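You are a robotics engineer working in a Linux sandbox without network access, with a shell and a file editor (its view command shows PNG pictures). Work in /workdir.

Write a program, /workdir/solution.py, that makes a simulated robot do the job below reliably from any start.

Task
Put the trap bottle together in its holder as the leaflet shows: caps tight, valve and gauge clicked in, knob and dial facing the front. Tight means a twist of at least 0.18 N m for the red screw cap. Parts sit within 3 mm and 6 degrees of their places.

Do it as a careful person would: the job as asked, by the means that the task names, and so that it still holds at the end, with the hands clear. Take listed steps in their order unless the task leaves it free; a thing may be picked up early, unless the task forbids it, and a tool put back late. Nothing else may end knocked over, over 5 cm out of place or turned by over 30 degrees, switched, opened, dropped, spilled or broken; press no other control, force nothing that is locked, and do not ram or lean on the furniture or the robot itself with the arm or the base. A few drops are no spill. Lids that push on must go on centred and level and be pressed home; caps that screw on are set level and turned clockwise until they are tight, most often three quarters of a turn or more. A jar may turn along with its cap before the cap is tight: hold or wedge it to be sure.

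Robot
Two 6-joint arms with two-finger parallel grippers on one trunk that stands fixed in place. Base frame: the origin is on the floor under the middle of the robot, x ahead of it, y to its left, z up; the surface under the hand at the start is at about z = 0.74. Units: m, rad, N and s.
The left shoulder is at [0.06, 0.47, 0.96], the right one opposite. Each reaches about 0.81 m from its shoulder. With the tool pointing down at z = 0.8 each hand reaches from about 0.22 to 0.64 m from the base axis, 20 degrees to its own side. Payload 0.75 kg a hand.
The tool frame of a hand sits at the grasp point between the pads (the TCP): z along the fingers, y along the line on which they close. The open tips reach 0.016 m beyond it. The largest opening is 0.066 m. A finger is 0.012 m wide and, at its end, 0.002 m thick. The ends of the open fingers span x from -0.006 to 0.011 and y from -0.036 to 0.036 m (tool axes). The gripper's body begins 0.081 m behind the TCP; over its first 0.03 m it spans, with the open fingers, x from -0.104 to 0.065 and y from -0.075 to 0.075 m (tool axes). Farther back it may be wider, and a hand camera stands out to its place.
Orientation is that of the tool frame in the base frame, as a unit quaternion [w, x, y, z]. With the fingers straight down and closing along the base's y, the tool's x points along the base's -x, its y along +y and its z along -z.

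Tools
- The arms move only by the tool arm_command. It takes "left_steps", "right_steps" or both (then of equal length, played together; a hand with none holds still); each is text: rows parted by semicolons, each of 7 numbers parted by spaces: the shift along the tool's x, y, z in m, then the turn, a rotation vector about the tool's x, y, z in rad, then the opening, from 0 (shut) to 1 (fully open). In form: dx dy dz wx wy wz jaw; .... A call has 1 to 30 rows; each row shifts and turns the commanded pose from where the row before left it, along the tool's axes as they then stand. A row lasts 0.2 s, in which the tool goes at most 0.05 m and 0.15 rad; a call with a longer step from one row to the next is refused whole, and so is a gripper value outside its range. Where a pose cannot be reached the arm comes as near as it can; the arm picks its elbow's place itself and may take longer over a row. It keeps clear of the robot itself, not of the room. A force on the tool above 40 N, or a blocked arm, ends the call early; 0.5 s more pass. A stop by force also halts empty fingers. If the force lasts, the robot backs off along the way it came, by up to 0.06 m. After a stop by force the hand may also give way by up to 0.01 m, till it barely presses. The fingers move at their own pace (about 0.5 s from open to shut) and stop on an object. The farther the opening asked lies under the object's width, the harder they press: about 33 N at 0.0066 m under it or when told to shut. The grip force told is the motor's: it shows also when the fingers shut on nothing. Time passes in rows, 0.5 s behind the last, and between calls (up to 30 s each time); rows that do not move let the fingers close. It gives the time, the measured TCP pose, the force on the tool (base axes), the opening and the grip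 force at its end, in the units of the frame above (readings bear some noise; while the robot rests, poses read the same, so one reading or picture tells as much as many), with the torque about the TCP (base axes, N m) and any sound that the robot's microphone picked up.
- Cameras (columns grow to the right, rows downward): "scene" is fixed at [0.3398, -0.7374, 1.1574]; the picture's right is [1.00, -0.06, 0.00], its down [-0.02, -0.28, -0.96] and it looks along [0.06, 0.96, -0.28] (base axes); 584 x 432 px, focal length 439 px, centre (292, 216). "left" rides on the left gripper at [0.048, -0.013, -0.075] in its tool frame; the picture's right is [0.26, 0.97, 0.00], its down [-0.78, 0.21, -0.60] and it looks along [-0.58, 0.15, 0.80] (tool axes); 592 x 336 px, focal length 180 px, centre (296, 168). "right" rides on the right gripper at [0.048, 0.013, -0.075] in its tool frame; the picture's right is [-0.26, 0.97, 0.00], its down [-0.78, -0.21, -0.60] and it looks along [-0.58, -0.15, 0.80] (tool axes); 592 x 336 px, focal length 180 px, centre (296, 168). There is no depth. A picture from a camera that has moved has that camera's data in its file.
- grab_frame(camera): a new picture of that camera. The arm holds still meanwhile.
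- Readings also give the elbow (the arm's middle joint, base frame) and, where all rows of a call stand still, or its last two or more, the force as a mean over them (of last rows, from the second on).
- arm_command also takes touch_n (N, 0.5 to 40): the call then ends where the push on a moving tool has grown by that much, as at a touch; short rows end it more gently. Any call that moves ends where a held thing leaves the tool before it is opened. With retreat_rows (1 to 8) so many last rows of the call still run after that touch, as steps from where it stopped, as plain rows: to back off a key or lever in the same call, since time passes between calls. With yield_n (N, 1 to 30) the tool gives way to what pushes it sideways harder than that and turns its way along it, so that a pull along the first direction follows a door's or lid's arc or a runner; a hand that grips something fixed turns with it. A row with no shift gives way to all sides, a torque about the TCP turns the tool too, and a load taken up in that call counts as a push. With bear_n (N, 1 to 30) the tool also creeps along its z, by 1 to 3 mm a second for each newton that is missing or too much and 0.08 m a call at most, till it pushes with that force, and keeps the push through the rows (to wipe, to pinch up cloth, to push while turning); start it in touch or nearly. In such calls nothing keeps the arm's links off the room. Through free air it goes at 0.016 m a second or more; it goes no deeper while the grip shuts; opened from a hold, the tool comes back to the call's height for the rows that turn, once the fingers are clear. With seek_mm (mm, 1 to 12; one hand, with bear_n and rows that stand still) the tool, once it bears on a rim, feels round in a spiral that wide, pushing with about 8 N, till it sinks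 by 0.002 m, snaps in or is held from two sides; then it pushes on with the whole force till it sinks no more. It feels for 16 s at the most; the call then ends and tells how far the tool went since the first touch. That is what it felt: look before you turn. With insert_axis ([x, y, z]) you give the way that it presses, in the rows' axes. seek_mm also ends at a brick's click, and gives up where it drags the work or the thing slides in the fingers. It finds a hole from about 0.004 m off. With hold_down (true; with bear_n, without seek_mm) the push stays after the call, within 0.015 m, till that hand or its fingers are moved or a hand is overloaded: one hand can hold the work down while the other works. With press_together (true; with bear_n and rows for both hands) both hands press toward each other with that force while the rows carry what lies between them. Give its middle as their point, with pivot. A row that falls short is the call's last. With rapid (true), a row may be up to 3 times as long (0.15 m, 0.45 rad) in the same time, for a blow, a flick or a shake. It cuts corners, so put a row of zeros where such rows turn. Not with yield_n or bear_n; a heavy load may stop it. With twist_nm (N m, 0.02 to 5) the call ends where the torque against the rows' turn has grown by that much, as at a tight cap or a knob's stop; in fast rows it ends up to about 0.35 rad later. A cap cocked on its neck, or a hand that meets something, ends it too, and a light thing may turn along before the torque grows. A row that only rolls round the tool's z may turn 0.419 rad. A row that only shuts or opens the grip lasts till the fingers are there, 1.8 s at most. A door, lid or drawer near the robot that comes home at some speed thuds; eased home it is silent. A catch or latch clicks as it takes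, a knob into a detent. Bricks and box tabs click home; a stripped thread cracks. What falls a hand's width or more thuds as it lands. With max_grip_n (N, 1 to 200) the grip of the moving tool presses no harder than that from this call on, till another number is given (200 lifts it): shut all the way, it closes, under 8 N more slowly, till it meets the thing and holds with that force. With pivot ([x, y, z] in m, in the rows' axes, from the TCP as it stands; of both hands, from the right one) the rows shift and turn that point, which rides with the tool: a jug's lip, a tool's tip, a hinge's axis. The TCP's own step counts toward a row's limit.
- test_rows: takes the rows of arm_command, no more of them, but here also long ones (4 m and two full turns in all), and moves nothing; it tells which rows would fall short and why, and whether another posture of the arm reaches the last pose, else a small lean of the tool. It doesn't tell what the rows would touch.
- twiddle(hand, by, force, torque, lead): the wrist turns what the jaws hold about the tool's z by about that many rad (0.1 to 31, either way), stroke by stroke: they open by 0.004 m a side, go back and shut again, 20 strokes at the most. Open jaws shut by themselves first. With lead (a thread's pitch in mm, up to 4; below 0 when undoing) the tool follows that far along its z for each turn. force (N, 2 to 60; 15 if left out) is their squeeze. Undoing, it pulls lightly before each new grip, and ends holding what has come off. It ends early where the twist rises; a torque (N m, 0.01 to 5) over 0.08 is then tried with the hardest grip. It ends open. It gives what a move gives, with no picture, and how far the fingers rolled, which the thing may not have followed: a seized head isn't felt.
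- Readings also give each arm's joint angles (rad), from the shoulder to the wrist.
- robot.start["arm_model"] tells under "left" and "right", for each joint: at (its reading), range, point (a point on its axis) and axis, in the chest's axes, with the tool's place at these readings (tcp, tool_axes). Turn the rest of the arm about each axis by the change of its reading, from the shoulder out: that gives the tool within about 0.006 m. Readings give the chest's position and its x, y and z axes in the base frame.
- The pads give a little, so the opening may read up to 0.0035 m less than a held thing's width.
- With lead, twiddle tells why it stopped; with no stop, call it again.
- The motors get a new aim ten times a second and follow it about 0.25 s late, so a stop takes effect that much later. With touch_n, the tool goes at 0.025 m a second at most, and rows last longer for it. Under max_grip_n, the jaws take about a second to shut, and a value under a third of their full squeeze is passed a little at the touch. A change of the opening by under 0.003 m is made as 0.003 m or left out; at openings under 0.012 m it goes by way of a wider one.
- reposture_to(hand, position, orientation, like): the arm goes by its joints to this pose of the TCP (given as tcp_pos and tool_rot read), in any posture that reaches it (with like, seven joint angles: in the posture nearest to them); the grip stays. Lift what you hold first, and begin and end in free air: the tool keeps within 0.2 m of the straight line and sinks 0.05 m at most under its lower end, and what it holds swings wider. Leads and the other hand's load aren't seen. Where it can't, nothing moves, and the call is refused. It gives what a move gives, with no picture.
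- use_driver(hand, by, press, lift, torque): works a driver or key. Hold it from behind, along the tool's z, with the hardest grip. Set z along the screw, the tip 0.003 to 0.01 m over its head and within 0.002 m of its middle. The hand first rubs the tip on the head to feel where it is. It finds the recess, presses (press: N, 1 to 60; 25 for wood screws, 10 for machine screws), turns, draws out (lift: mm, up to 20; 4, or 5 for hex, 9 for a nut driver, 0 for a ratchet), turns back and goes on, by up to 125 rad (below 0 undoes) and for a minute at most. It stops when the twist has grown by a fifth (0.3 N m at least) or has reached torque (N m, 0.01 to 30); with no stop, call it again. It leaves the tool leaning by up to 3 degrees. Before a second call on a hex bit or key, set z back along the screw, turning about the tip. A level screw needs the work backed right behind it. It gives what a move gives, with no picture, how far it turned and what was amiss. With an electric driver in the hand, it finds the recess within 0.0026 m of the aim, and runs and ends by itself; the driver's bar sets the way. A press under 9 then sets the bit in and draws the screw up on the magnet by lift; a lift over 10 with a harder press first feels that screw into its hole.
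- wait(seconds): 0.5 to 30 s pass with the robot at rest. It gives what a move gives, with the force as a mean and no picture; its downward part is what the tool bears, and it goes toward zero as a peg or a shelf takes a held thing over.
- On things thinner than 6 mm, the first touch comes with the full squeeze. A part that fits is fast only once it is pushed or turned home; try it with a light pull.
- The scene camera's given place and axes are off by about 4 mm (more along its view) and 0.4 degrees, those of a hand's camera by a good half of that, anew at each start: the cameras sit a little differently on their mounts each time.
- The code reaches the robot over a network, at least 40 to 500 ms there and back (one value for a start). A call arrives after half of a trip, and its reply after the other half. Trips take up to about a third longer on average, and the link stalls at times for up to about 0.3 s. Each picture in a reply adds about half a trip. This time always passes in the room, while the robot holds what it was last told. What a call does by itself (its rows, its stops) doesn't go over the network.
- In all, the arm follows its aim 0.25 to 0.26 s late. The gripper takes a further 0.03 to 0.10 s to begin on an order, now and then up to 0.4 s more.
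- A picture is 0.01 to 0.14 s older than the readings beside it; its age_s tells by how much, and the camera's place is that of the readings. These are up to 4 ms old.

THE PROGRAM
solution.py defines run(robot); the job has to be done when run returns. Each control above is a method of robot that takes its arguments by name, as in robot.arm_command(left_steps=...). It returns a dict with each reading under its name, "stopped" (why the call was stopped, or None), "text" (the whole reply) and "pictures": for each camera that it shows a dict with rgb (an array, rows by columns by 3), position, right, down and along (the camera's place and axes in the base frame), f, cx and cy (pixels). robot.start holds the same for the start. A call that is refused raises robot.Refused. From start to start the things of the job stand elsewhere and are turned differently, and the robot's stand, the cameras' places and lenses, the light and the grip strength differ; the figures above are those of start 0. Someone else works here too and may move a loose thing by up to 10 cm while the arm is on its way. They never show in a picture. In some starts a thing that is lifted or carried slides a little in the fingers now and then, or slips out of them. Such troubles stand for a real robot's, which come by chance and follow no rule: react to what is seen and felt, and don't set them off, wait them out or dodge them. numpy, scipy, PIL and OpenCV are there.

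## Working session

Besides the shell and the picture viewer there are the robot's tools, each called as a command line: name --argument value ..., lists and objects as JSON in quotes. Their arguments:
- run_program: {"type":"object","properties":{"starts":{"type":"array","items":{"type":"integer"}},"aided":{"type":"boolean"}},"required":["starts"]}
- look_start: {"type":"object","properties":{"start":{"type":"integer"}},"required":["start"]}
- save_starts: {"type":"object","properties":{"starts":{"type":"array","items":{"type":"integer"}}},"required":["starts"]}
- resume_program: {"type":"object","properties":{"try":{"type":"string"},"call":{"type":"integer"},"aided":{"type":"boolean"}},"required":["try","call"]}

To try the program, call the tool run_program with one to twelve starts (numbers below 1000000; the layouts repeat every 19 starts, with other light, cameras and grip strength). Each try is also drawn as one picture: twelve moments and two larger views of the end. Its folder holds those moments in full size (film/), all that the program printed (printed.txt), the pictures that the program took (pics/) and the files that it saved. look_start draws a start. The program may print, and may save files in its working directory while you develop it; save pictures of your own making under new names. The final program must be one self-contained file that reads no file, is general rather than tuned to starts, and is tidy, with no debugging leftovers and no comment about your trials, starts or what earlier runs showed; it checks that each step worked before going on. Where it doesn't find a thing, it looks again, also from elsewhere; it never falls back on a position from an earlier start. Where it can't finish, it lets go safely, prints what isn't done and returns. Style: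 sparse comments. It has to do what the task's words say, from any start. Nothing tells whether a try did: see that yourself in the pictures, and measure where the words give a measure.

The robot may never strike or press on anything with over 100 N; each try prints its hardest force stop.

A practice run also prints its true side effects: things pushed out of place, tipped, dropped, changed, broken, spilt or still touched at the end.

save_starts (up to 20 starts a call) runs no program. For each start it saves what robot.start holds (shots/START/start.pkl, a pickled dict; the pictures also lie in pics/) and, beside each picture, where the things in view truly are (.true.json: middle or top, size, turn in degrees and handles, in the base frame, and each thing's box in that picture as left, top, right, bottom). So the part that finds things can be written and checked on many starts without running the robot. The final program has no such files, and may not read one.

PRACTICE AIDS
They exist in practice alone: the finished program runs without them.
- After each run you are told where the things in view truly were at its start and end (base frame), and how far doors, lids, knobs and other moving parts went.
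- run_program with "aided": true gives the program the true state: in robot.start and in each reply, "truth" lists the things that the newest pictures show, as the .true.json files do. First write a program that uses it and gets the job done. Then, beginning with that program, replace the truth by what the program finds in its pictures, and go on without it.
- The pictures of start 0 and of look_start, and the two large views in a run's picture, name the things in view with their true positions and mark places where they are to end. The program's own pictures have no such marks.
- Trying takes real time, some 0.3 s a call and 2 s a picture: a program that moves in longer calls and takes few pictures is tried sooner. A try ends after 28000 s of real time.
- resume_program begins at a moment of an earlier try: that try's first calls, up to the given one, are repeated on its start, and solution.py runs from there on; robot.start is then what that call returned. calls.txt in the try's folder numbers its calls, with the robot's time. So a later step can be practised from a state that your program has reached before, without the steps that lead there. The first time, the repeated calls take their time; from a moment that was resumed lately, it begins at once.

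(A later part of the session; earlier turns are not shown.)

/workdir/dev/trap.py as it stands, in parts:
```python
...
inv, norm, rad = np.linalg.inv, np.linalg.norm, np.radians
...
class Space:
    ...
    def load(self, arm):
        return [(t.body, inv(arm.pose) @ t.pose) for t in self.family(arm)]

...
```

run_program --starts '[200,201,202,203,204,205,206,207,208,209,210,211]'

```text
start 200: the program ran to its end; ended at 1314 s after 635 calls; force stops 0; side effects: none; picture: runs/047_start200/film.png
truly, at the start (base frame, m): three-neck bottle middle [0.461, -0.201, 0.81], turned 83.0 degrees; long dip tube middle [0.504, 0.153, 0.833], turned -107.0 degrees; short outlet tube middle [0.489, 0.103, 0.876], turned -107.0 degrees; red screw cap middle [0.347, 0.169, 0.749], turned -111.0 degrees; red screw cap middle [0.35, -0.018, 0.749], turned -177.0 degrees; vent valve middle [0.306, -0.135, 0.782], turned -72.0 degrees; vacuum gauge middle [0.334, -0.194, 0.789], turned -72.0 degrees; yellow vial middle [0.46, 0.665, 0.774], turned -90.0 degrees; blue vial middle [0.512, 0.665, 0.774], turned -90.0 degrees; red vial middle [0.564, 0.665, 0.774], turned -90.0 degrees; vial block middle [0.538, 0.665, 0.749], turned -90.0 degrees; tap block middle [0.538, 0.6, 0.749], turned -90.0 degrees; valve part block middle [0.448, 0.85, 0.749], turned -90.0 degrees; cartridge block middle [0.538, 0.535, 0.749], turned -90.0 degrees; green vial middle [0.616, 0.665, 0.774], turned -90.0 degrees; fitting block middle [0.325, -0.166, 0.753], turned -72.0 degrees
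truly, at the end (base frame, m): three-neck bottle middle [0.469, -0.061, 0.816], turned -94.0 degrees; long dip tube middle [0.485, -0.025, 0.847], turned -34.0 degrees; short outlet tube middle [0.48, -0.098, 0.89], turned -94.0 degrees; red screw cap middle [0.485, -0.024, 0.883], turned 141.0 degrees; red screw cap middle [0.48, -0.098, 0.883], turned 47.0 degrees; vent valve middle [0.475, -0.061, 0.879], turned -92.0 degrees; vacuum gauge middle [0.38, -0.386, 0.761], turned -80.0 degrees; orange lead middle [0.359, -0.547, 0.743]; orange lead middle [0.359, -0.452, 0.743]; orange lead middle [0.359, -0.642, 0.743]; orange plug middle [0.451, -0.524, 0.746], turned 90.0 degrees; orange plug middle [0.451, -0.571, 0.746], turned 90.0 degrees; orange plug middle [0.451, -0.476, 0.746], turned 90.0 degrees; orange plug middle [0.451, -0.619, 0.746], turned 90.0 degrees; orange plug middle [0.451, -0.429, 0.746], turned 90.0 degrees; orange plug middle [0.451, -0.666, 0.746], turned 90.0 degrees
Not done: gauge (the gauge is nowhere to be seen).

start 201: the program ran to its end; ended at 955 s after 640 calls; force stops 0; side effects: none; picture: runs/047_start201/film.png
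truly, at the start (base frame, m): three-neck bottle middle [0.491, -0.18, 0.81], turned 160.0 degrees; long dip tube middle [0.556, 0.267, 0.833], turned -98.0 degrees; short outlet tube middle [0.548, 0.216, 0.876], turned -98.0 degrees; red screw cap middle [0.305, 0.235, 0.749], turned -95.0 degrees; red screw cap middle [0.396, 0.104, 0.749], turned -179.0 degrees; vent valve middle [0.338, -0.054, 0.782], turned -89.0 degrees; vacuum gauge middle [0.347, -0.119, 0.789], turned -89.0 degrees; fitting block middle [0.347, -0.089, 0.753], turned -89.0 degrees; yellow vial middle [0.46, 0.765, 0.774], turned -90.0 degrees; blue vial middle [0.512, 0.765, 0.774], turned -90.0 degrees; red vial middle [0.564, 0.765, 0.774], turned -90.0 degrees; tap block middle [0.538, 0.7, 0.749], turned -90.0 degrees; vial block middle [0.538, 0.765, 0.749], turned -90.0 degrees; cartridge block middle [0.538, 0.635, 0.749], turned -90.0 degrees; valve part block middle [0.448, 0.95, 0.749], turned -90.0 degrees; green vial middle [0.616, 0.765, 0.774], turned -90.0 degrees
truly, at the end (base frame, m): three-neck bottle middle [0.468, 0.039, 0.816], turned -91.0 degrees; long dip tube middle [0.483, 0.075, 0.847], turned -93.0 degrees; short outlet tube middle [0.481, 0.001, 0.89], turned -76.0 degrees; red screw cap middle [0.483, 0.075, 0.883], turned -59.0 degrees; red screw cap middle [0.481, 0.001, 0.883], turned 42.0 degrees; vent valve middle [0.474, 0.039, 0.88], turned -92.0 degrees; vacuum gauge middle [0.481, 0.038, 0.936], turned -91.0 degrees; orange lead middle [0.359, -0.542, 0.743]; orange lead middle [0.359, -0.447, 0.743]; orange plug middle [0.451, -0.566, 0.746], turned 90.0 degrees; orange plug middle [0.451, -0.519, 0.746], turned 90.0 degrees; orange plug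 middle [0.451, -0.471, 0.746], turned 90.0 degrees; orange plug middle [0.451, -0.424, 0.746], turned 90.0 degrees; orange lead middle [0.359, -0.352, 0.743]; orange plug middle [0.451, -0.376, 0.746], turned 90.0 degrees; cartridge block middle [0.538, 0.635, 0.749], turned -90.0 degrees
The trap bottle is put together.

start 202: the program ran to its end; ended at 877 s after 516 calls; force stops 0; side effects: none; picture: runs/047_start202/film.png
truly, at the start (base frame, m): three-neck bottle middle [0.477, -0.188, 0.81], turned 172.0 degrees; long dip tube middle [0.467, 0.26, 0.833], turned -105.0 degrees; short outlet tube middle [0.453, 0.21, 0.876], turned -105.0 degrees; red screw cap middle [0.309, 0.264, 0.749], turned -110.0 degrees; red screw cap middle [0.315, 0.143, 0.749], turned -48.0 degrees; vent valve middle [0.326, -0.077, 0.782], turned -84.0 degrees; vacuum gauge middle [0.34, -0.141, 0.789], turned -84.0 degrees; tube stand middle [0.46, 0.235, 0.806], turned -105.0 degrees; fitting block middle [0.337, -0.111, 0.753], turned -84.0 degrees; orange lead middle [0.359, -0.352, 0.743]; orange plug middle [0.451, -0.329, 0.746], turned 90.0 degrees
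truly, at the end (base frame, m): three-neck bottle middle [0.469, 0.039, 0.816], turned -91.0 degrees; long dip tube middle [0.483, 0.075, 0.847], turned -77.0 degrees; short outlet tube middle [0.481, 0.002, 0.89], turned -47.0 degrees; red screw cap middle [0.483, 0.075, 0.883], turned -54.0 degrees; red screw cap middle [0.481, 0.001, 0.883], turned 43.0 degrees; vent valve middle [0.474, 0.039, 0.88], turned -93.0 degrees; vacuum gauge middle [0.482, 0.039, 0.936], turned -92.0 degrees; orange lead middle [0.359, -0.542, 0.743]; orange lead middle [0.359, -0.447, 0.743]; orange plug middle [0.451, -0.566, 0.746], turned 90.0 degrees; orange plug middle [0.451, -0.519, 0.746], turned 90.0 degrees; orange plug middle [0.451, -0.471, 0.746], turned 90.0 degrees; orange plug middle [0.451, -0.424, 0.746], turned 90.0 degrees; orange lead middle [0.359, -0.352, 0.743]; cartridge block middle [0.538, 0.635, 0.749], turned -90.0 degrees; yellow vial middle [0.46, 0.765, 0.774], turned -90.0 degrees
The trap bottle is put together.

start 203: the program ran to its end; ended at 848 s after 578 calls; force stops 0; side effects: none; picture: runs/047_start203/film.png
truly, at the start (base frame, m): three-neck bottle middle [0.538, -0.173, 0.81], turned -86.0 degrees; long dip tube middle [0.542, 0.208, 0.833], turned -71.0 degrees; short outlet tube middle [0.559, 0.158, 0.876], turned -71.0 degrees; red screw cap middle [0.336, 0.24, 0.749], turned -69.0 degrees; red screw cap middle [0.388, 0.161, 0.749], turned -86.0 degrees; vent valve middle [0.35, 0.02, 0.782], turned -91.0 degrees; vacuum gauge middle [0.357, -0.045, 0.789], turned -91.0 degrees; fitting block middle [0.357, -0.015, 0.753], turned -91.0 degrees; yellow vial middle [0.46, 0.765, 0.774], turned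 -90.0 degrees; blue vial middle [0.512, 0.765, 0.774], turned -90.0 degrees; tap block middle [0.538, 0.7, 0.749], turned -90.0 degrees; vial block middle [0.538, 0.765, 0.749], turned -90.0 degrees; red vial middle [0.564, 0.765, 0.774], turned -90.0 degrees; cartridge block middle [0.538, 0.635, 0.749], turned -90.0 degrees; valve part block middle [0.448, 0.95, 0.749], turned -90.0 degrees; orange plug middle [0.451, -0.329, 0.746], turned 90.0 degrees
truly, at the end (base frame, m): three-neck bottle middle [0.468, 0.038, 0.816], turned -90.0 degrees; long dip tube middle [0.482, 0.075, 0.847], turned -60.0 degrees; short outlet tube middle [0.482, 0.001, 0.89], turned -59.0 degrees; red screw cap middle [0.482, 0.075, 0.883], turned 168.0 degrees; red screw cap middle [0.482, 0.001, 0.883], turned -29.0 degrees; vent valve middle [0.474, 0.038, 0.88], turned -90.0 degrees; vacuum gauge middle [0.482, 0.039, 0.936], turned -92.0 degrees; orange lead middle [0.359, -0.542, 0.743]; orange lead middle [0.359, -0.447, 0.743]; orange plug middle [0.451, -0.566, 0.746], turned 90.0 degrees; orange plug middle [0.451, -0.519, 0.746], turned 90.0 degrees; orange plug middle [0.451, -0.471, 0.746], turned 90.0 degrees; orange plug middle [0.451, -0.424, 0.746], turned 90.0 degrees; yellow vial middle [0.46, 0.765, 0.774], turned -90.0 degrees; orange lead middle [0.359, -0.352, 0.743]; cartridge block middle [0.538, 0.635, 0.749], turned -90.0 degrees
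The trap bottle is put together.

start 204: the program ran to its end; ended at 1592 s after 647 calls; force stops 0; side effects: none; picture: runs/047_start204/film.png
truly, at the start (base frame, m): three-neck bottle middle [0.51, -0.131, 0.81], turned -84.0 degrees; long dip tube middle [0.477, 0.282, 0.833], turned -101.0 degrees; short outlet tube middle [0.467, 0.231, 0.876], turned -101.0 degrees; red screw cap middle [0.348, 0.222, 0.749], turned -65.0 degrees; red screw cap middle [0.319, 0.118, 0.749], turned -84.0 degrees; vent valve middle [0.321, -0.124, 0.782], turned -71.0 degrees; vacuum gauge middle [0.35, -0.183, 0.789], turned -71.0 degrees; fitting block middle [0.34, -0.155, 0.753], turned -71.0 degrees; orange lead middle [0.359, -0.352, 0.743]; orange plug middle [0.451, -0.329, 0.746], turned 90.0 degrees; tube stand middle [0.472, 0.256, 0.806], turned -101.0 degrees; orange plug middle [0.451, -0.376, 0.746], turned 90.0 degrees; orange plug middle [0.451, -0.424, 0.746], turned 90.0 degrees; orange lead middle [0.359, -0.447, 0.743]
truly, at the end (base frame, m): three-neck bottle middle [0.469, 0.04, 0.816], turned -94.0 degrees; long dip tube middle [0.485, 0.076, 0.847], turned -63.0 degrees; short outlet tube middle [0.48, 0.002, 0.89], turned -43.0 degrees; red screw cap middle [0.485, 0.076, 0.883], turned -33.0 degrees; red screw cap middle [0.48, 0.002, 0.883], turned 150.0 degrees; vent valve middle [0.475, 0.039, 0.88], turned -95.0 degrees; vacuum gauge middle [0.282, -0.132, 0.762], turned 38.0 degrees; orange lead middle [0.359, -0.542, 0.743]; orange lead middle [0.359, -0.447, 0.743]; orange plug middle [0.451, -0.566, 0.746], turned 90.0 degrees; orange plug middle [0.451, -0.519, 0.746], turned 90.0 degrees; orange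 plug middle [0.451, -0.471, 0.746], turned 90.0 degrees; orange plug middle [0.451, -0.424, 0.746], turned 90.0 degrees; orange lead middle [0.359, -0.352, 0.743]; orange plug middle [0.451, -0.376, 0.746], turned 90.0 degrees; orange plug middle [0.451, -0.329, 0.746], turned 90.0 degrees
Not done: gauge (the gauge is nowhere to be seen).

start 205: the program ran to its end; ended at 891 s after 564 calls; force stops 0; side effects: none; picture: runs/047_start205/film.png
truly, at the start (base frame, m): three-neck bottle middle [0.488, -0.181, 0.81], turned 0.0 degrees; long dip tube middle [0.464, 0.235, 0.833], turned -97.0 degrees; short outlet tube middle [0.457, 0.183, 0.876], turned -97.0 degrees; red screw cap middle [0.342, 0.247, 0.749], turned -90.0 degrees; red screw cap middle [0.392, 0.111, 0.749], turned 95.0 degrees; vent valve middle [0.33, -0.145, 0.782], turned -101.0 degrees; vacuum gauge middle [0.325, -0.211, 0.789], turned -101.0 degrees; fitting block middle [0.331, -0.181, 0.753], turned -101.0 degrees; tube stand middle [0.461, 0.209, 0.806], turned -97.0 degrees; orange lead middle [0.359, -0.352, 0.743]; orange plug middle [0.451, -0.329, 0.746], turned 90.0 degrees; orange plug middle [0.451, -0.376, 0.746], turned 90.0 degrees; orange plug middle [0.451, -0.424, 0.746], turned 90.0 degrees; orange lead middle [0.359, -0.447, 0.743]
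truly, at the end (base frame, m): three-neck bottle middle [0.468, 0.039, 0.816], turned -91.0 degrees; long dip tube middle [0.483, 0.076, 0.847], turned -47.0 degrees; short outlet tube middle [0.481, 0.002, 0.89], turned -47.0 degrees; red screw cap middle [0.483, 0.075, 0.883], turned 71.0 degrees; red screw cap middle [0.481, 0.001, 0.883], turned 98.0 degrees; vent valve middle [0.474, 0.039, 0.88], turned -90.0 degrees; vacuum gauge middle [0.482, 0.039, 0.936], turned -90.0 degrees; orange lead middle [0.359, -0.542, 0.743]; orange lead middle [0.359, -0.447, 0.743]; orange plug middle [0.451, -0.519, 0.746], turned 90.0 degrees; orange plug middle [0.451, -0.566, 0.746], turned 90.0 degrees; orange plug middle [0.451, -0.471, 0.746], turned 90.0 degrees; orange plug middle [0.451, -0.424, 0.746], turned 90.0 degrees; orange lead middle [0.359, -0.352, 0.743]; orange plug middle [0.451, -0.376, 0.746], turned 90.0 degrees; yellow vial middle [0.46, 0.765, 0.774], turned -90.0 degrees
The trap bottle is put together.

start 206: the program ran to its end; ended at 1040 s after 608 calls; force stops 0; side effects: none; picture: runs/047_start206/film.png
truly, at the start (base frame, m): three-neck bottle middle [0.514, -0.165, 0.81], turned -27.0 degrees; long dip tube middle [0.519, 0.249, 0.833], turned -106.0 degrees; short outlet tube middle [0.504, 0.199, 0.876], turned -106.0 degrees; red screw cap middle [0.343, 0.281, 0.749], turned -84.0 degrees; red screw cap middle [0.322, 0.097, 0.749], turned 100.0 degrees; vent valve middle [0.303, -0.078, 0.782], turned -74.0 degrees; vacuum gauge middle [0.329, -0.138, 0.789], turned -74.0 degrees; fitting block middle [0.32, -0.109, 0.753], turned -74.0 degrees; yellow vial middle [0.46, 0.765, 0.774], turned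 -90.0 degrees; blue vial middle [0.512, 0.765, 0.774], turned -90.0 degrees; orange plug middle [0.451, -0.329, 0.746], turned 90.0 degrees; orange lead middle [0.359, -0.352, 0.743]; red vial middle [0.564, 0.765, 0.774], turned -90.0 degrees; tap block middle [0.538, 0.7, 0.749], turned -90.0 degrees; vial block middle [0.538, 0.765, 0.749], turned -90.0 degrees; cartridge block middle [0.538, 0.635, 0.749], turned -90.0 degrees
truly, at the end (base frame, m): three-neck bottle middle [0.469, 0.039, 0.816], turned -91.0 degrees; long dip tube middle [0.483, 0.075, 0.847], turned -76.0 degrees; short outlet tube middle [0.481, 0.002, 0.89], turned -76.0 degrees; red screw cap middle [0.483, 0.075, 0.883], turned -22.0 degrees; red screw cap middle [0.481, 0.001, 0.883], turned -152.0 degrees; vent valve middle [0.474, 0.038, 0.879], turned -88.0 degrees; vacuum gauge middle [0.482, 0.038, 0.936], turned -88.0 degrees; orange lead middle [0.359, -0.542, 0.743]; orange lead middle [0.359, -0.447, 0.743]; orange plug middle [0.451, -0.566, 0.746], turned 90.0 degrees; orange plug middle [0.451, -0.519, 0.746], turned 90.0 degrees; orange plug middle [0.451, -0.471, 0.746], turned 90.0 degrees; orange plug middle [0.451, -0.424, 0.746], turned 90.0 degrees; orange lead middle [0.359, -0.352, 0.743]; orange plug middle [0.451, -0.376, 0.746], turned 90.0 degrees; cartridge block middle [0.538, 0.635, 0.749], turned -90.0 degrees
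The trap bottle is put together.

start 207: the program ran to its end; ended at 847 s after 543 calls; force stops 0; side effects: none; picture: runs/047_start207/film.png
truly, at the start (base frame, m): three-neck bottle middle [0.467, -0.207, 0.81], turned 2.0 degrees; long dip tube middle [0.564, 0.26, 0.833], turned -65.0 degrees; short outlet tube middle [0.586, 0.213, 0.876], turned -65.0 degrees; red screw cap middle [0.424, 0.28, 0.749], turned 26.0 degrees; red screw cap middle [0.363, 0.206, 0.749], turned -39.0 degrees; vent valve middle [0.352, -0.011, 0.782], turned -120.0 degrees; vacuum gauge middle [0.326, -0.072, 0.789], turned -120.0 degrees; fitting block middle [0.341, -0.046, 0.753], turned -120.0 degrees; leaflet middle [0.669, -0.06, 0.873], turned -89.0 degrees; orange plug middle [0.451, -0.329, 0.746], turned 90.0 degrees; orange lead middle [0.359, -0.352, 0.743]; orange plug middle [0.451, -0.376, 0.746], turned 90.0 degrees; tube stand middle [0.575, 0.236, 0.806], turned -65.0 degrees; orange plug middle [0.451, -0.424, 0.746], turned 90.0 degrees
truly, at the end (base frame, m): three-neck bottle middle [0.469, 0.038, 0.816], turned -90.0 degrees; long dip tube middle [0.482, 0.076, 0.847], turned -74.0 degrees; short outlet tube middle [0.483, 0.002, 0.89], turned -62.0 degrees; red screw cap middle [0.482, 0.076, 0.883], turned -101.0 degrees; red screw cap middle [0.483, 0.002, 0.883], turned 12.0 degrees; vent valve middle [0.474, 0.039, 0.88], turned -91.0 degrees; vacuum gauge middle [0.482, 0.039, 0.936], turned -90.0 degrees; orange lead middle [0.359, -0.542, 0.743]; orange lead middle [0.359, -0.447, 0.743]; orange plug middle [0.451, -0.566, 0.746], turned 90.0 degrees; orange plug middle [0.451, -0.519, 0.746], turned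 90.0 degrees; orange plug middle [0.451, -0.471, 0.746], turned 90.0 degrees; orange plug middle [0.451, -0.424, 0.746], turned 90.0 degrees; orange lead middle [0.359, -0.352, 0.743]; orange plug middle [0.451, -0.376, 0.746], turned 90.0 degrees; yellow vial middle [0.46, 0.765, 0.774], turned -90.0 degrees
The trap bottle is put together.

start 208: the program ran to its end; ended at 792 s after 490 calls; force stops 0; side effects: none; picture: runs/047_start208/film.png
truly, at the start (base frame, m): three-neck bottle middle [0.53, -0.148, 0.81], turned 169.0 degrees; long dip tube middle [0.584, 0.271, 0.833], turned -122.0 degrees; short outlet tube middle [0.557, 0.227, 0.876], turned -122.0 degrees; red screw cap middle [0.471, 0.241, 0.749], turned 23.0 degrees; red screw cap middle [0.335, -0.006, 0.749], turned 21.0 degrees; vent valve middle [0.324, -0.09, 0.782], turned -111.0 degrees; vacuum gauge middle [0.308, -0.153, 0.789], turned -111.0 degrees; yellow vial middle [0.46, 0.765, 0.774], turned -90.0 degrees; fitting block middle [0.319, -0.125, 0.753], turned -111.0 degrees; blue vial middle [0.512, 0.765, 0.774], turned -90.0 degrees; tap block middle [0.538, 0.7, 0.749], turned -90.0 degrees; red vial middle [0.564, 0.765, 0.774], turned -90.0 degrees; orange lead middle [0.359, -0.352, 0.743]; vial block middle [0.538, 0.765, 0.749], turned -90.0 degrees; cartridge block middle [0.538, 0.635, 0.749], turned -90.0 degrees; orange plug middle [0.451, -0.329, 0.746], turned 90.0 degrees
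truly, at the end (base frame, m): three-neck bottle middle [0.469, 0.039, 0.816], turned -92.0 degrees; long dip tube middle [0.484, 0.076, 0.847], turned -77.0 degrees; short outlet tube middle [0.481, 0.002, 0.89], turned -93.0 degrees; red screw cap middle [0.484, 0.076, 0.883], turned -178.0 degrees; red screw cap middle [0.482, 0.002, 0.883], turned 144.0 degrees; vent valve middle [0.474, 0.039, 0.88], turned -93.0 degrees; vacuum gauge middle [0.481, 0.039, 0.936], turned -96.0 degrees; orange lead middle [0.359, -0.542, 0.743]; orange lead middle [0.359, -0.447, 0.743]; orange plug middle [0.451, -0.566, 0.746], turned 90.0 degrees; orange plug middle [0.451, -0.519, 0.746], turned 90.0 degrees; orange plug middle [0.451, -0.471, 0.746], turned 90.0 degrees; orange plug middle [0.451, -0.424, 0.746], turned 90.0 degrees; orange lead middle [0.359, -0.352, 0.743]; yellow vial middle [0.46, 0.765, 0.774], turned -90.0 degrees; cartridge block middle [0.538, 0.635, 0.749], turned -90.0 degrees
The trap bottle is put together.

start 209: the program ran to its end; ended at 1062 s after 737 calls; force stops 0; side effects: none; picture: runs/047_start209/film.png
truly, at the start (base frame, m): three-neck bottle middle [0.486, -0.144, 0.81], turned 141.0 degrees; long dip tube middle [0.581, 0.229, 0.833], turned -95.0 degrees; short outlet tube middle [0.577, 0.177, 0.876], turned -95.0 degrees; red screw cap middle [0.328, 0.199, 0.749], turned -49.0 degrees; red screw cap middle [0.393, 0.218, 0.749], turned -49.0 degrees; vent valve middle [0.305, -0.025, 0.782], turned -97.0 degrees; vacuum gauge middle [0.305, -0.091, 0.789], turned -97.0 degrees; fitting block middle [0.309, -0.061, 0.753], turned -97.0 degrees; orange lead middle [0.359, -0.302, 0.743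]; orange plug middle [0.451, -0.279, 0.746], turned 90.0 degrees; tube stand middle [0.579, 0.203, 0.806], turned -95.0 degrees; orange plug middle [0.451, -0.326, 0.746], turned 90.0 degrees
truly, at the end (base frame, m): three-neck bottle middle [0.469, 0.089, 0.816], turned -91.0 degrees; long dip tube middle [0.483, 0.126, 0.847], turned -90.0 degrees; short outlet tube middle [0.481, 0.052, 0.89], turned -92.0 degrees; red screw cap middle [0.481, 0.052, 0.883], turned 157.0 degrees; red screw cap middle [0.483, 0.126, 0.883], turned -41.0 degrees; vent valve middle [0.474, 0.089, 0.88], turned -91.0 degrees; vacuum gauge middle [0.482, 0.089, 0.936], turned -91.0 degrees; orange lead middle [0.359, -0.492, 0.743]; orange plug middle [0.451, -0.516, 0.746], turned 90.0 degrees; orange plug middle [0.451, -0.469, 0.746], turned 90.0 degrees; orange lead middle [0.359, -0.397, 0.743]; orange plug middle [0.451, -0.421, 0.746], turned 90.0 degrees; orange plug middle [0.451, -0.374, 0.746], turned 90.0 degrees; cartridge block middle [0.538, 0.685, 0.749], turned -90.0 degrees; orange lead middle [0.359, -0.302, 0.743]; orange plug middle [0.451, -0.326, 0.746], turned 90.0 degrees
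The trap bottle is put together.

start 210: the program ran to its end; ended at 876 s after 535 calls; force stops 0; side effects: none; picture: runs/047_start210/film.png
truly, at the start (base frame, m): three-neck bottle middle [0.486, -0.099, 0.81], turned 137.0 degrees; long dip tube middle [0.504, 0.303, 0.833], turned -58.0 degrees; short outlet tube middle [0.532, 0.259, 0.876], turned -58.0 degrees; red screw cap middle [0.395, 0.331, 0.749], turned -144.0 degrees; red screw cap middle [0.407, 0.212, 0.749], turned 112.0 degrees; vent valve middle [0.304, 0.017, 0.782], turned -86.0 degrees; vacuum gauge middle [0.316, -0.047, 0.789], turned -86.0 degrees; fitting block middle [0.314, -0.017, 0.753], turned -86.0 degrees; yellow vial middle [0.46, 0.815, 0.774], turned -90.0 degrees; blue vial middle [0.512, 0.815, 0.774], turned -90.0 degrees; orange plug middle [0.451, -0.279, 0.746], turned 90.0 degrees; orange lead middle [0.359, -0.302, 0.743]; tap block middle [0.538, 0.75, 0.749], turned -90.0 degrees; vial block middle [0.538, 0.815, 0.749], turned -90.0 degrees; red vial middle [0.564, 0.815, 0.774], turned -90.0 degrees; cartridge block middle [0.538, 0.685, 0.749], turned -90.0 degrees
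truly, at the end (base frame, m): three-neck bottle middle [0.468, 0.092, 0.816], turned -91.0 degrees; long dip tube middle [0.482, 0.129, 0.847], turned -46.0 degrees; short outlet tube middle [0.48, 0.054, 0.89], turned -47.0 degrees; red screw cap middle [0.482, 0.128, 0.883], turned 26.0 degrees; red screw cap middle [0.481, 0.054, 0.883], turned -176.0 degrees; vent valve middle [0.473, 0.092, 0.879], turned -93.0 degrees; vacuum gauge middle [0.481, 0.092, 0.936], turned -93.0 degrees; orange lead middle [0.359, -0.492, 0.743]; orange plug middle [0.451, -0.516, 0.746], turned 90.0 degrees; orange plug middle [0.451, -0.469, 0.746], turned 90.0 degrees; orange lead middle [0.359, -0.397, 0.743]; orange plug middle [0.451, -0.421, 0.746], turned 90.0 degrees; orange plug middle [0.451, -0.374, 0.746], turned 90.0 degrees; cartridge block middle [0.538, 0.685, 0.749], turned -90.0 degrees; orange lead middle [0.359, -0.302, 0.743]; orange plug middle [0.451, -0.326, 0.746], turned 90.0 degrees
The trap bottle is put together.

start 211: the program ran to its end; ended at 713 s after 472 calls; force stops 0; side effects: none; picture: runs/047_start211/film.png
truly, at the start (base frame, m): three-neck bottle middle [0.599, -0.196, 0.81], turned 170.0 degrees; long dip tube middle [0.516, 0.19, 0.833], turned -85.0 degrees; short outlet tube middle [0.521, 0.139, 0.876], turned -85.0 degrees; red screw cap middle [0.404, 0.186, 0.749], turned -126.0 degrees; red screw cap middle [0.36, 0.005, 0.749], turned -18.0 degrees; vent valve middle [0.337, -0.096, 0.782], turned -87.0 degrees; vacuum gauge middle [0.348, -0.161, 0.789], turned -87.0 degrees; yellow vial middle [0.51, 0.715, 0.774], turned -90.0 degrees; fitting block middle [0.347, -0.131, 0.753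], turned -87.0 degrees; blue vial middle [0.562, 0.715, 0.774], turned -90.0 degrees; vial block middle [0.588, 0.715, 0.749], turned -90.0 degrees; tap block middle [0.588, 0.65, 0.749], turned -90.0 degrees; red vial middle [0.614, 0.715, 0.774], turned -90.0 degrees; cartridge block middle [0.588, 0.585, 0.749], turned -90.0 degrees; valve part block middle [0.498, 0.9, 0.749], turned -90.0 degrees; green vial middle [0.666, 0.715, 0.774], turned -90.0 degrees
truly, at the end (base frame, m): three-neck bottle middle [0.517, -0.01, 0.816], turned -91.0 degrees; long dip tube middle [0.531, 0.027, 0.847], turned -122.0 degrees; short outlet tube middle [0.53, -0.047, 0.89], turned -31.0 degrees; red screw cap middle [0.531, 0.027, 0.883], turned -84.0 degrees; red screw cap middle [0.53, -0.047, 0.883], turned -170.0 degrees; vent valve middle [0.523, -0.011, 0.88], turned -88.0 degrees; vacuum gauge middle [0.531, -0.01, 0.936], turned -89.0 degrees; orange lead middle [0.409, -0.592, 0.743]; orange lead middle [0.409, -0.497, 0.743]; orange lead middle [0.409, -0.402, 0.743]; orange plug middle [0.501, -0.569, 0.746], turned 90.0 degrees; orange plug middle [0.501, -0.521, 0.746], turned 90.0 degrees; orange plug middle [0.501, -0.616, 0.746], turned 90.0 degrees; orange plug middle [0.501, -0.474, 0.746], turned 90.0 degrees; orange plug middle [0.501, -0.426, 0.746], turned 90.0 degrees; cartridge block middle [0.588, 0.585, 0.749], turned -90.0 degrees
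The trap bottle is put together.
```

View /workdir/runs/047_start200/film.png

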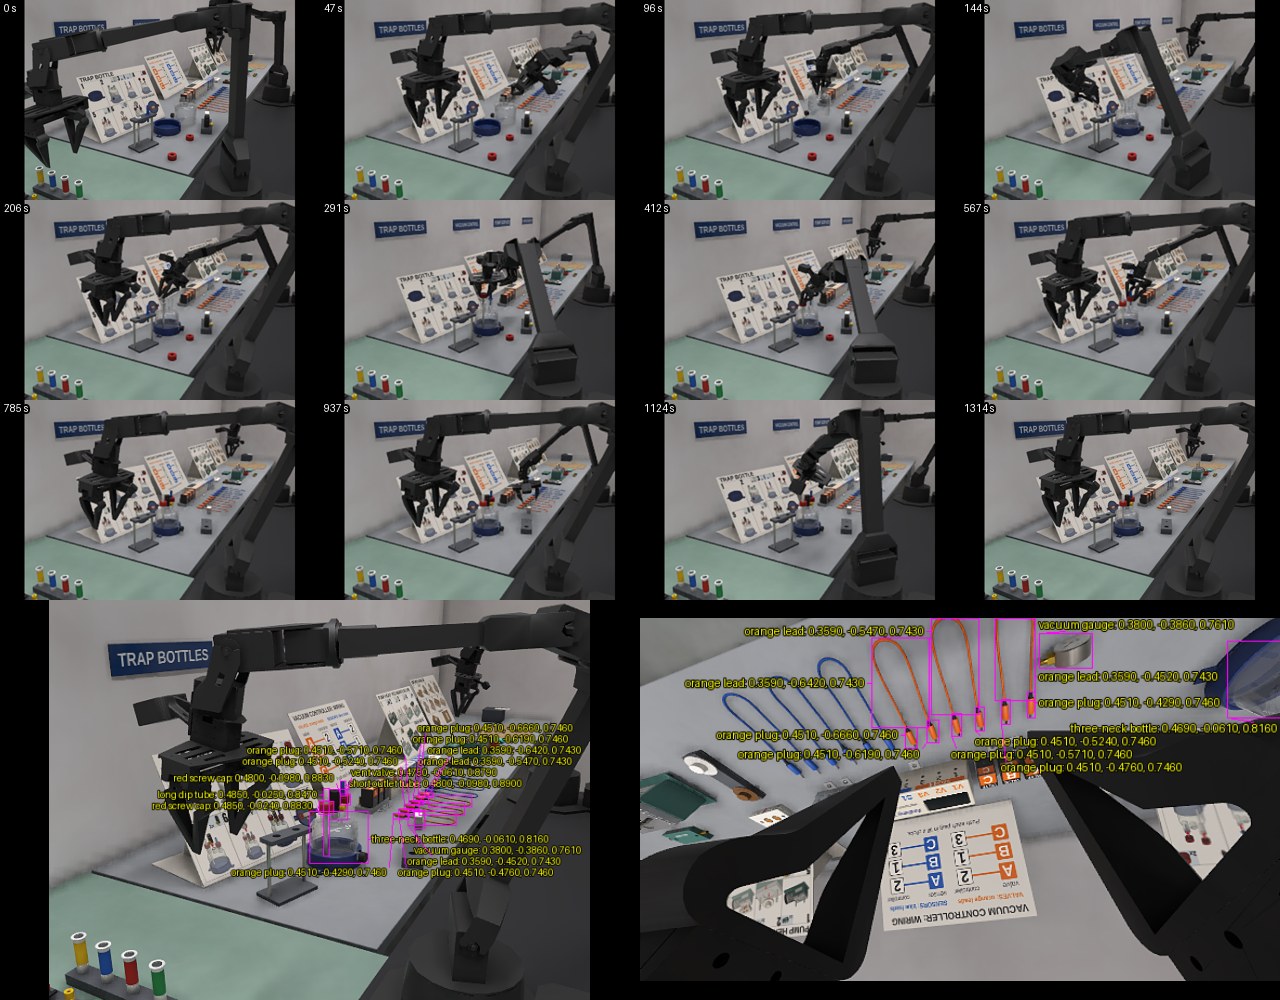

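View /workdir/runs/047_start204/film.png

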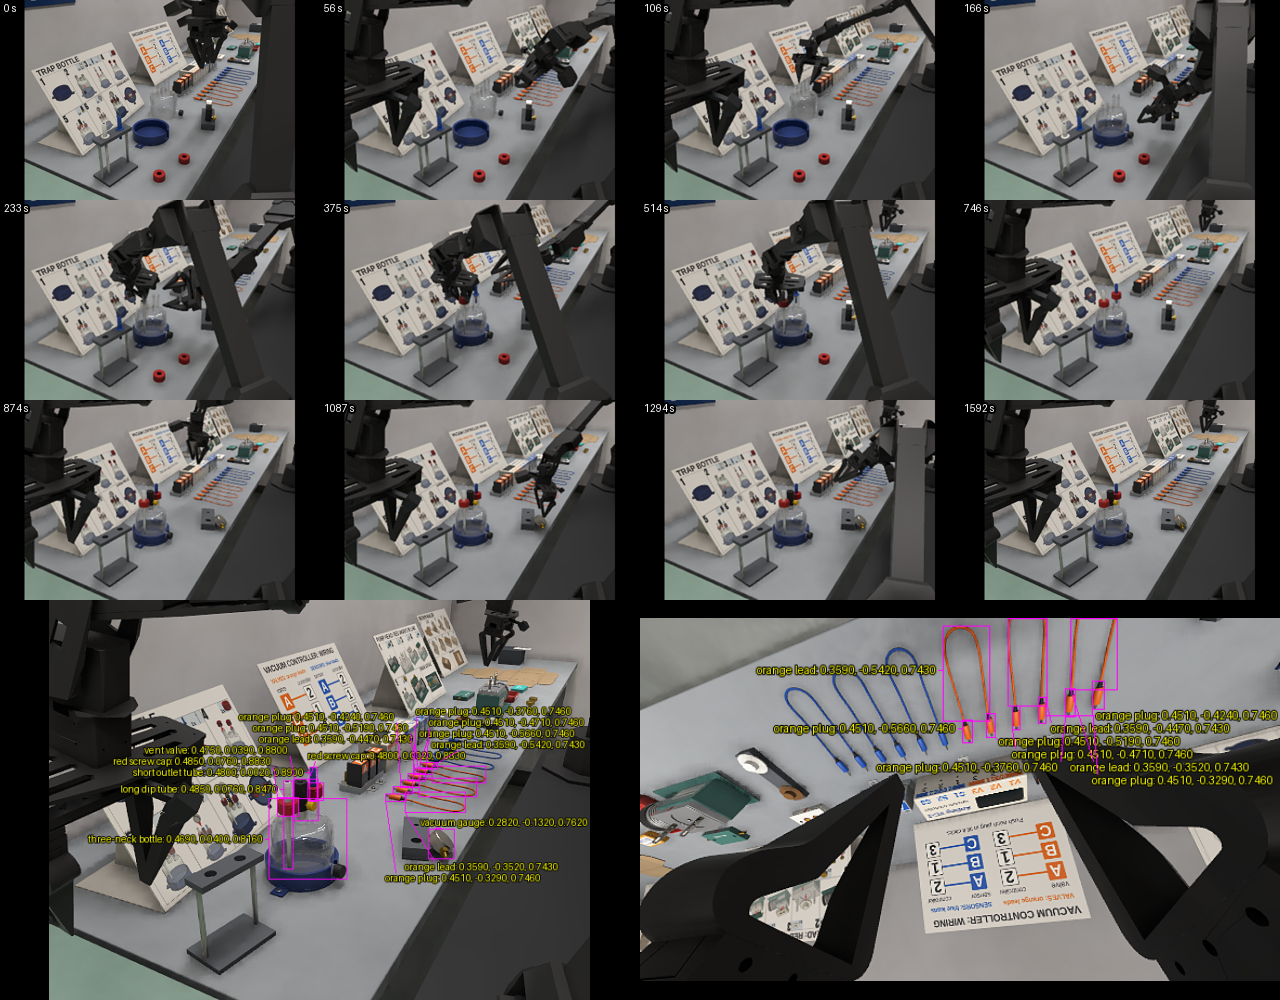

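```bash
cd /workdir; md5sum solution.py; for s in 200 204; do echo == $s; ls runs/047_start$s/pics/*.png | wc -l; ls runs/047_start$s/pics/*.png | sed 's/.*\///;s/.png//' | tr '\n' ' ' | tail -c 1300; echo; awk 'NR>400' runs/047_start$s/calls.txt | awk '{printf "%s:%s:%s ",$1,$2,substr($4,1,1)}'; echo; done; cat runs/047_start200/pics/$(ls runs/047_start200/pics | grep json | tail -1)
```

```text
7b0d80fa9ba36a9028526e33838d74eb  solution.py
== 200
167
left 111_left 114_left 119_left 120_right 145_left 146_right 151_right 153_right 159_right 162_right 168_right 169_left 175_right 176_left 180_right 181_left 201_right 202_left 207_left 209_left 214_left 217_left 222_left 223_right 228_left 229_right 247_left 248_right 253_left 255_left 315_left 319_right 321_right 327_right 330_right 335_right 336_left 338_right 339_left 351_right 352_left 357_right 359_right 431_right 434_right 436_right 445_right 447_right 452_right 453_left 472_right 473_left 478_right 480_right 500_left 502_left 504_left 508_right 510_right 513_right 517_left 519_left 522_left 525_left 527_left 529_left 531_left 533_left 535_left 537_left 539_left 541_left 544_right 546_right 548_right 550_right 553_right 555_right 557_right 559_right 561_right 563_right 567_right 569_right 572_left 574_left 577_left 579_left 581_left 583_left 585_left 587_left 589_left 592_right 594_right 596_right 598_right 600_right 602_right 604_right 606_right 614_left 616_left 618_left 620_left 622_left 624_left 626_left 629_left 631_left 634_right 636_right 638_right 640_right 642_right 644_right 646_right 648_right 650_right 654_left 656_left 658_left 660_left 662_left 664_left 666_left 668_left 670_left 673_right 675_right 677_right 679_right 681_right 683_right 685_right 687_right 
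401:644.2:g 402:647.3:a 403:647.4:g 404:655.0:a 405:657.6:a 406:658.4:a 407:659.2:a 408:659.3:g 409:659.5:g 410:661.2:a 411:662.0:a 412:662.8:a 413:663.5:a 414:664.3:a 415:665.1:a 416:665.9:a 417:666.7:a 418:667.5:a 419:668.7:a 420:669.9:a 421:671.1:a 422:672.3:a 423:673.4:a 424:674.4:a 425:675.4:a 426:677.2:a 427:677.3:g 428:677.5:g 429:685.2:a 430:687.8:a 431:689.1:a 432:691.2:a 433:691.2:g 434:692.8:a 435:692.9:g 436:693.8:a 437:694.6:a 438:695.4:a 439:697.2:a 440:698.0:a 441:699.0:a 442:700.6:a 443:701.0:a 444:701.8:a 445:702.8:a 446:703.8:a 447:705.0:a 448:706.1:a 449:707.3:a 450:708.1:a 451:709.1:a 452:713.2:a 453:719.6:a 454:719.7:g 455:724.7:a 456:724.8:g 457:729.8:a 458:729.9:g 459:733.9:a 460:739.9:a 461:740.0:g 462:742.9:a 463:743.0:g 464:749.8:a 465:751.6:a 466:751.7:g 467:785.3:a 468:789.0:a 469:789.1:g 470:795.7:a 471:795.7:g 472:802.8:a 473:805.0:a 474:805.0:g 475:839.7:a 476:839.8:g 477:841.9:a 478:842.0:g 479:847.2:a 480:847.3:g 481:850.0:a 482:850.1:g 483:853.6:a 484:853.7:g 485:856.3:a 486:856.4:g 487:860.2:a 488:860.3:g 489:862.1:a 490:862.1:g 491:864.5:a 492:864.6:g 493:869.5:a 494:871.5:a 495:871.6:g 496:873.8:a 497:873.9:g 498:879.2:a 499:879.3:g 500:882.3:a 501:882.4:g 502:885.8:a 503:885.8:g 504:888.4:a 505:888.5:g 506:892.5:a 507:892.6:g 508:894.4:a 509:894.5:g 510:896.9:a 511:897.0:g 512:930.2:a 513:930.3:g 514:937.2:a 515:939.8:a 516:939.8:g 517:942.2:a 518:942.3:g 519:977.1:a 520:979.2:a 521:979.2:g 522:981.6:a 523:981.7:g 524:986.9:a 525:987.0:g 526:989.9:a 527:990.0:g 528:993.4:a 529:993.5:g 530:996.3:a 531:996.3:g 532:1000.1:a 533:1000.2:g 534:1002.0:a 535:1002.1:g 536:1004.4:a 537:1004.5:g 538:1009.4:a 539:1011.6:a 540:1011.7:g 541:1013.9:a 542:1014.0:g 543:1017.5:a 544:1017.6:g 545:1021.0:a 546:1021.1:g 547:1023.5:a 548:1023.7:g 549:1027.5:a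 550:1027.6:g 551:1029.3:a 552:1029.4:g 553:1031.9:a 554:1032.0:g 555:1066.6:a 556:1097.4:a 557:1098.2:a 558:1099.0:a 559:1099.8:a 560:1101.8:a 561:1101.9:g 562:1104.1:a 563:1104.2:g 564:1109.4:a 565:1109.5:g 566:1112.2:a 567:1112.3:g 568:1115.7:a 569:1115.8:g 570:1118.3:a 571:1118.4:g 572:1122.2:a 573:1122.3:g 574:1124.0:a 575:1124.1:g 576:1126.5:a 577:1126.6:g 578:1131.5:a 579:1133.5:a 580:1133.6:g 581:1135.8:a 582:1135.9:g 583:1141.1:a 584:1141.2:g 585:1144.0:a 586:1144.0:g 587:1147.4:a 588:1147.5:g 589:1150.1:a 590:1150.2:g 591:1153.9:a 592:1154.0:g 593:1155.8:a 594:1155.9:g 595:1158.3:a 596:1158.4:g 597:1193.2:a 598:1195.3:a 599:1195.4:g 600:1197.8:a 601:1197.8:g 602:1203.0:a 603:1203.1:g 604:1205.8:a 605:1205.9:g 606:1209.3:a 607:1209.4:g 608:1212.2:a 609:1212.3:g 610:1216.1:a 611:1216.2:g 612:1217.9:a 613:1218.0:g 614:1220.5:a 615:1220.6:g 616:1225.4:a 617:1227.7:a 618:1227.8:g 619:1230.0:a 620:1230.1:g 621:1233.7:a 622:1233.8:g 623:1237.2:a 624:1237.2:g 625:1239.6:a 626:1239.7:g 627:1243.5:a 628:1243.5:g 629:1245.3:a 630:1245.4:g 631:1247.8:a 632:1247.9:g 633:1282.5:a 634:1313.3:a 635:1314.1:a 
== 204
172
_left 132_right 155_left 156_right 162_left 164_left 172_left 174_left 180_left 181_right 203_left 204_right 210_left 212_left 217_left 219_left 225_left 226_right 242_left 243_right 247_left 250_left 313_left 316_left 319_left 325_left 327_left 333_left 334_right 353_left 354_right 359_right 361_right 423_right 428_left 430_left 439_left 441_left 445_left 446_right 465_left 466_right 470_right 472_right 480_right 482_right 494_left 496_left 500_right 502_right 505_right 507_right 510_right 512_right 514_right 517_left 520_left 522_left 524_left 526_left 528_left 530_left 532_left 534_left 537_right 539_right 541_right 543_right 546_right 548_right 550_right 552_right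 554_right 556_right 559_right 561_right 564_left 566_left 568_left 570_left 572_left 575_left 577_left 579_left 581_left 584_right 586_right 588_right 590_right 592_right 594_right 596_right 598_right 601_right 603_right 605_right 615_left 617_left 620_left 622_left 624_left 626_left 628_left 630_left 632_left 635_right 637_right 639_right 641_right 643_right 645_right 647_right 649_right 651_right 654_right 656_right 658_right 661_left 663_left 665_left 667_left 669_left 671_left 673_left 676_left 678_left 681_right 683_right 685_right 687_right 689_right 691_right 693_right 695_right 698_right 701_right 703_right 
401:786.9:a 402:788.0:a 403:789.1:a 404:790.4:a 405:791.8:a 406:792.9:a 407:794.5:a 408:796.1:a 409:797.6:a 410:799.0:a 411:800.6:a 412:801.9:a 413:803.2:a 414:805.4:a 415:805.7:g 416:806.5:g 417:811.7:a 418:813.0:a 419:818.6:a 420:818.9:g 421:820.9:a 422:821.4:g 423:822.8:a 424:824.7:a 425:825.8:a 426:827.0:a 427:828.2:a 428:830.1:a 429:830.5:g 430:832.6:a 431:833.0:g 432:836.4:a 433:837.5:a 434:839.0:a 435:840.4:a 436:841.9:a 437:843.2:a 438:844.8:a 439:846.0:a 440:847.3:a 441:851.8:a 442:858.5:a 443:858.9:g 444:865.5:a 445:866.0:g 446:870.9:a 447:874.1:a 448:874.5:g 449:880.2:a 450:880.6:g 451:887.9:a 452:890.2:a 453:890.6:g 454:893.0:a 455:893.4:g 456:929.5:a 457:929.9:g 458:934.1:a 459:934.4:g 460:938.2:a 461:938.6:g 462:973.1:a 463:975.7:a 464:976.0:g 465:978.9:a 466:979.4:g 467:985.0:a 468:985.4:g 469:988.6:a 470:989.0:g 471:992.8:a 472:993.1:g 473:996.2:a 474:996.6:g 475:1000.8:a 476:1001.3:g 477:1003.5:a 478:1003.9:g 479:1006.8:a 480:1007.2:g 481:1012.5:a 482:1015.1:a 483:1015.5:g 484:1018.1:a 485:1018.5:g 486:1024.2:a 487:1024.6:g 488:1027.8:a 489:1028.3:g 490:1032.1:a 491:1032.5:g 492:1035.6:a 493:1036.0:g 494:1040.2:a 495:1040.6:g 496:1042.8:a 497:1043.2:g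 498:1046.0:a 499:1046.4:g 500:1083.5:a 501:1083.9:g 502:1087.2:a 503:1087.6:g 504:1090.0:a 505:1090.4:g 506:1124.3:a 507:1126.6:a 508:1127.0:g 509:1130.1:a 510:1130.5:g 511:1136.2:a 512:1136.6:g 513:1139.8:a 514:1140.2:g 515:1144.1:a 516:1144.4:g 517:1147.4:a 518:1147.8:g 519:1152.1:a 520:1152.4:g 521:1154.6:a 522:1155.1:g 523:1158.2:a 524:1158.6:g 525:1163.9:a 526:1166.5:a 527:1166.9:g 528:1169.5:a 529:1169.9:g 530:1173.9:a 531:1174.3:g 532:1178.2:a 533:1178.6:g 534:1181.4:a 535:1181.8:g 536:1186.0:a 537:1186.4:g 538:1188.8:a 539:1189.1:g 540:1191.9:a 541:1192.3:g 542:1229.4:a 543:1229.8:g 544:1233.9:a 545:1234.4:g 546:1239.1:a 547:1239.5:g 548:1270.7:a 549:1271.9:a 550:1273.5:a 551:1275.0:a 552:1276.7:a 553:1277.8:a 554:1278.9:a 555:1282.7:a 556:1285.1:a 557:1285.6:g 558:1288.3:a 559:1288.7:g 560:1294.3:a 561:1294.7:g 562:1298.1:a 563:1298.5:g 564:1302.4:a 565:1302.8:g 566:1305.9:a 567:1306.3:g 568:1310.5:a 569:1311.0:g 570:1313.3:a 571:1313.7:g 572:1316.5:a 573:1316.9:g 574:1322.2:a 575:1324.7:a 576:1325.1:g 577:1327.7:a 578:1328.1:g 579:1333.8:a 580:1334.2:g 581:1337.5:a 582:1337.9:g 583:1341.7:a 584:1342.1:g 585:1345.1:a 586:1345.5:g 587:1349.9:a 588:1350.2:g 589:1352.5:a 590:1352.9:g 591:1355.7:a 592:1356.0:g 593:1393.1:a 594:1393.5:g 595:1397.6:a 596:1398.0:g 597:1402.5:a 598:1402.9:g 599:1437.1:a 600:1439.5:a 601:1439.9:g 602:1442.8:a 603:1443.2:g 604:1448.9:a 605:1449.2:g 606:1452.7:a 607:1453.2:g 608:1457.0:a 609:1457.3:g 610:1460.4:a 611:1460.8:g 612:1465.1:a 613:1465.5:g 614:1467.9:a 615:1468.2:g 616:1471.0:a 617:1471.4:g 618:1476.8:a 619:1479.4:a 620:1479.8:g 621:1482.3:a 622:1482.8:g 623:1487.0:a 624:1487.3:g 625:1491.1:a 626:1491.6:g 627:1494.3:a 628:1494.7:g 629:1498.9:a 630:1499.4:g 631:1501.6:a 632:1502.0:g 633:1504.8:a 634:1505.3:g 635:1542.5:a 636:1543.6:a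 637:1544.0:g 638:1547.4:a 639:1547.7:g 640:1550.4:a 641:1550.8:g 642:1582.2:a 643:1583.4:a 644:1584.9:a 645:1586.4:a 646:1587.9:a 647:1591.7:a 
{"position": [0.5723, -0.1924, 1.0817], "right": [0.7666, -0.3703, -0.5246], "down": [-0.4573, -0.8884, -0.0411], "along": [-0.4509, 0.2714, -0.8503], "f": 179.9, "cx": 296.0, "cy": 168.0, "age_s": 0.022}
```

```bash
cd /workdir; python - <<'E'
import cv2,json,glob,numpy as np
def row(run,names):
    out=[]
    for n in names:
        im=cv2.imread('runs/%s/pics/%s.png'%(run,n)); im=cv2.resize(im,(444,252)); cv2.putText(im,run[-3:]+' '+n,(5,15),0,0.5,(0,255,255),1); out.append(im)
    return np.hstack(out)
cv2.imwrite('v/g1.png',np.vstack([row('047_start200',['478_right','480_right','500_left']),row('047_start204',['470_right','472_right','480_right']),row('047_start204',['482_right','494_left','500_right'])]))
tiles=[]
for run,p,lo in (('047_start200',[0.38,-0.386,0.761],500),('047_start204',[0.282,-0.132,0.762],494)):
    c=[]
    for f in sorted(glob.glob('runs/%s/pics/*.json'%run)):
        n=int(f.split('/')[-1][:3])
        if n<lo or 'scene' in f: continue
        j=json.load(open(f)); d=np.array(p)-j['position']; z=d@j['along']
        if z<0.05: continue
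        u,v=j['cx']+j['f']*(d@j['right'])/z,j['cy']+j['f']*(d@j['down'])/z
        if 30<u<562 and 20<v<200: c.append((np.linalg.norm(d),f,u,v,z))
    c.sort(); print(run,len(c),[round(x[0],2) for x in c[:12]]); r=[]; seen=[]
    for d,f,u,v,z in c:
        if any(abs(u-a)+abs(v-b)<8 for a,b in seen): continue
        seen.append((u,v)); h=int(0.075*180/z)
        im=cv2.resize(cv2.getRectSubPix(cv2.imread(f[:-5]+'.png'),(2*h,2*h),(u,v)),(220,220),interpolation=cv2.INTER_CUBIC); cv2.putText(im,f.split('/')[-1][:-5],(5,15),0,0.5,(0,255,255),1); r.append(im)
        if len(r)==6: break
    while len(r)<6: r.append(r[-1]*0)
    tiles.append(np.hstack(r))
cv2.imwrite('v/g2.png',np.vstack(tiles))
E
sed -n '183,200p' src/c_shapes.py; grep -n "def resting" -A14 src/c_shapes.py
```

```text
047_start200 24 [np.float64(0.14), np.float64(0.14), np.float64(0.15), np.float64(0.33), np.float64(0.33), np.float64(0.34), np.float64(0.5), np.float64(0.5), np.float64(0.5), np.float64(0.58), np.float64(0.58), np.float64(0.58)]
047_start204 42 [np.float64(0.13), np.float64(0.13), np.float64(0.13), np.float64(0.13), np.float64(0.14), np.float64(0.14), np.float64(0.14), np.float64(0.14), np.float64(0.14), np.float64(0.14), np.float64(0.14), np.float64(0.14)]
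CAP = Body(Round(0.0167, 0.0006, 0.0188, "tbsf", 0.0135, colour="red"),
           Round(0.014, 0.0165, 0.0188, "h", 0.0067, colour="red"))
VALVE = Body(Round(0.0118, 0, VALVE_TOP, "tbsh", 0.0047, colour="black"), Round(0.009, -0.017, 0, "bs", colour="white"),
             Round(0.0088, 0.0178, 0.028, at=shift(z=0.0114) @ FORWARD, colour="yellow"))
GAUGE = Body(Round(0.0239, -0.0104, 0.0102, at=shift(z=0.033) @ FORWARD), Round(0.0077, 0, 0.009, "s"),
             Round(0.0039, -0.011, 0, "bs"))
DIAL, BRASS = circle(0.013, 0.0102)[0][:, ::-1] + 0.033 * UP, np.outer(np.linspace(-0.009, 0.006, 12), UP)


def tube(length, colour):
    return Body(Round(0.0115, 0, 0.002, "t", colour=colour), Round(0.0057, 0.002, 0.037, "s", colour=colour),
                Round(0.005, 0.037, 0.040, "th", 0.003, colour=colour), Round(0.007, -0.005, 0, "s", colour=colour),
                Round(0.0039, -length, -0.008, "bs", colour=colour))


LONG_TUBE, SHORT_TUBE = tube(0.118, "white"), tube(0.032, "blue")


160:    def resting(self, turned, middle=None):
161-        """Its pose on level ground when turned in some way, with a point of it over the origin."""
162-        x, y, _ = apply(turned, self.middle if middle is None else np.array(middle))
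163-        return shift(-x, -y, -apply(turned, self.skin)[:, 2].min()) @ turned
164-
165-
166-# ---------------------------------------------------------------- the parts; x is each one's front
167-
168-NECK_Y, NECK_TOP, MIDDLE_TOP, FLOOR = 0.0375, 0.140, 0.116, 0.006
169-VALVE_TOP, STAND_TOP, BLOCK_TOP = 0.050, 0.132, 0.026
170-
171-HOLDER = Body(Notched(0.0648, 0.035, 0.0578, 0.012, "blue"), Round(0.0578, 0, FLOOR, "t", colour="blue"),
172-              *[box(-0.0124, 0.0124, y - 0.011, y + 0.011, 0, 0.002, "blue") for y in (-0.0749, 0.0749)],
173-              *[Round(0.0045, 0.002, 0.0045, "t", at=shift(y=y)) for y in (-0.0755, 0.0755)])
174-BOTTLE = Body(Dome((0.0545, 0), (0.0557, 0.002), (0.0557, 0.068), (0.0547, 0.0755), (0.0516, 0.0825),
```

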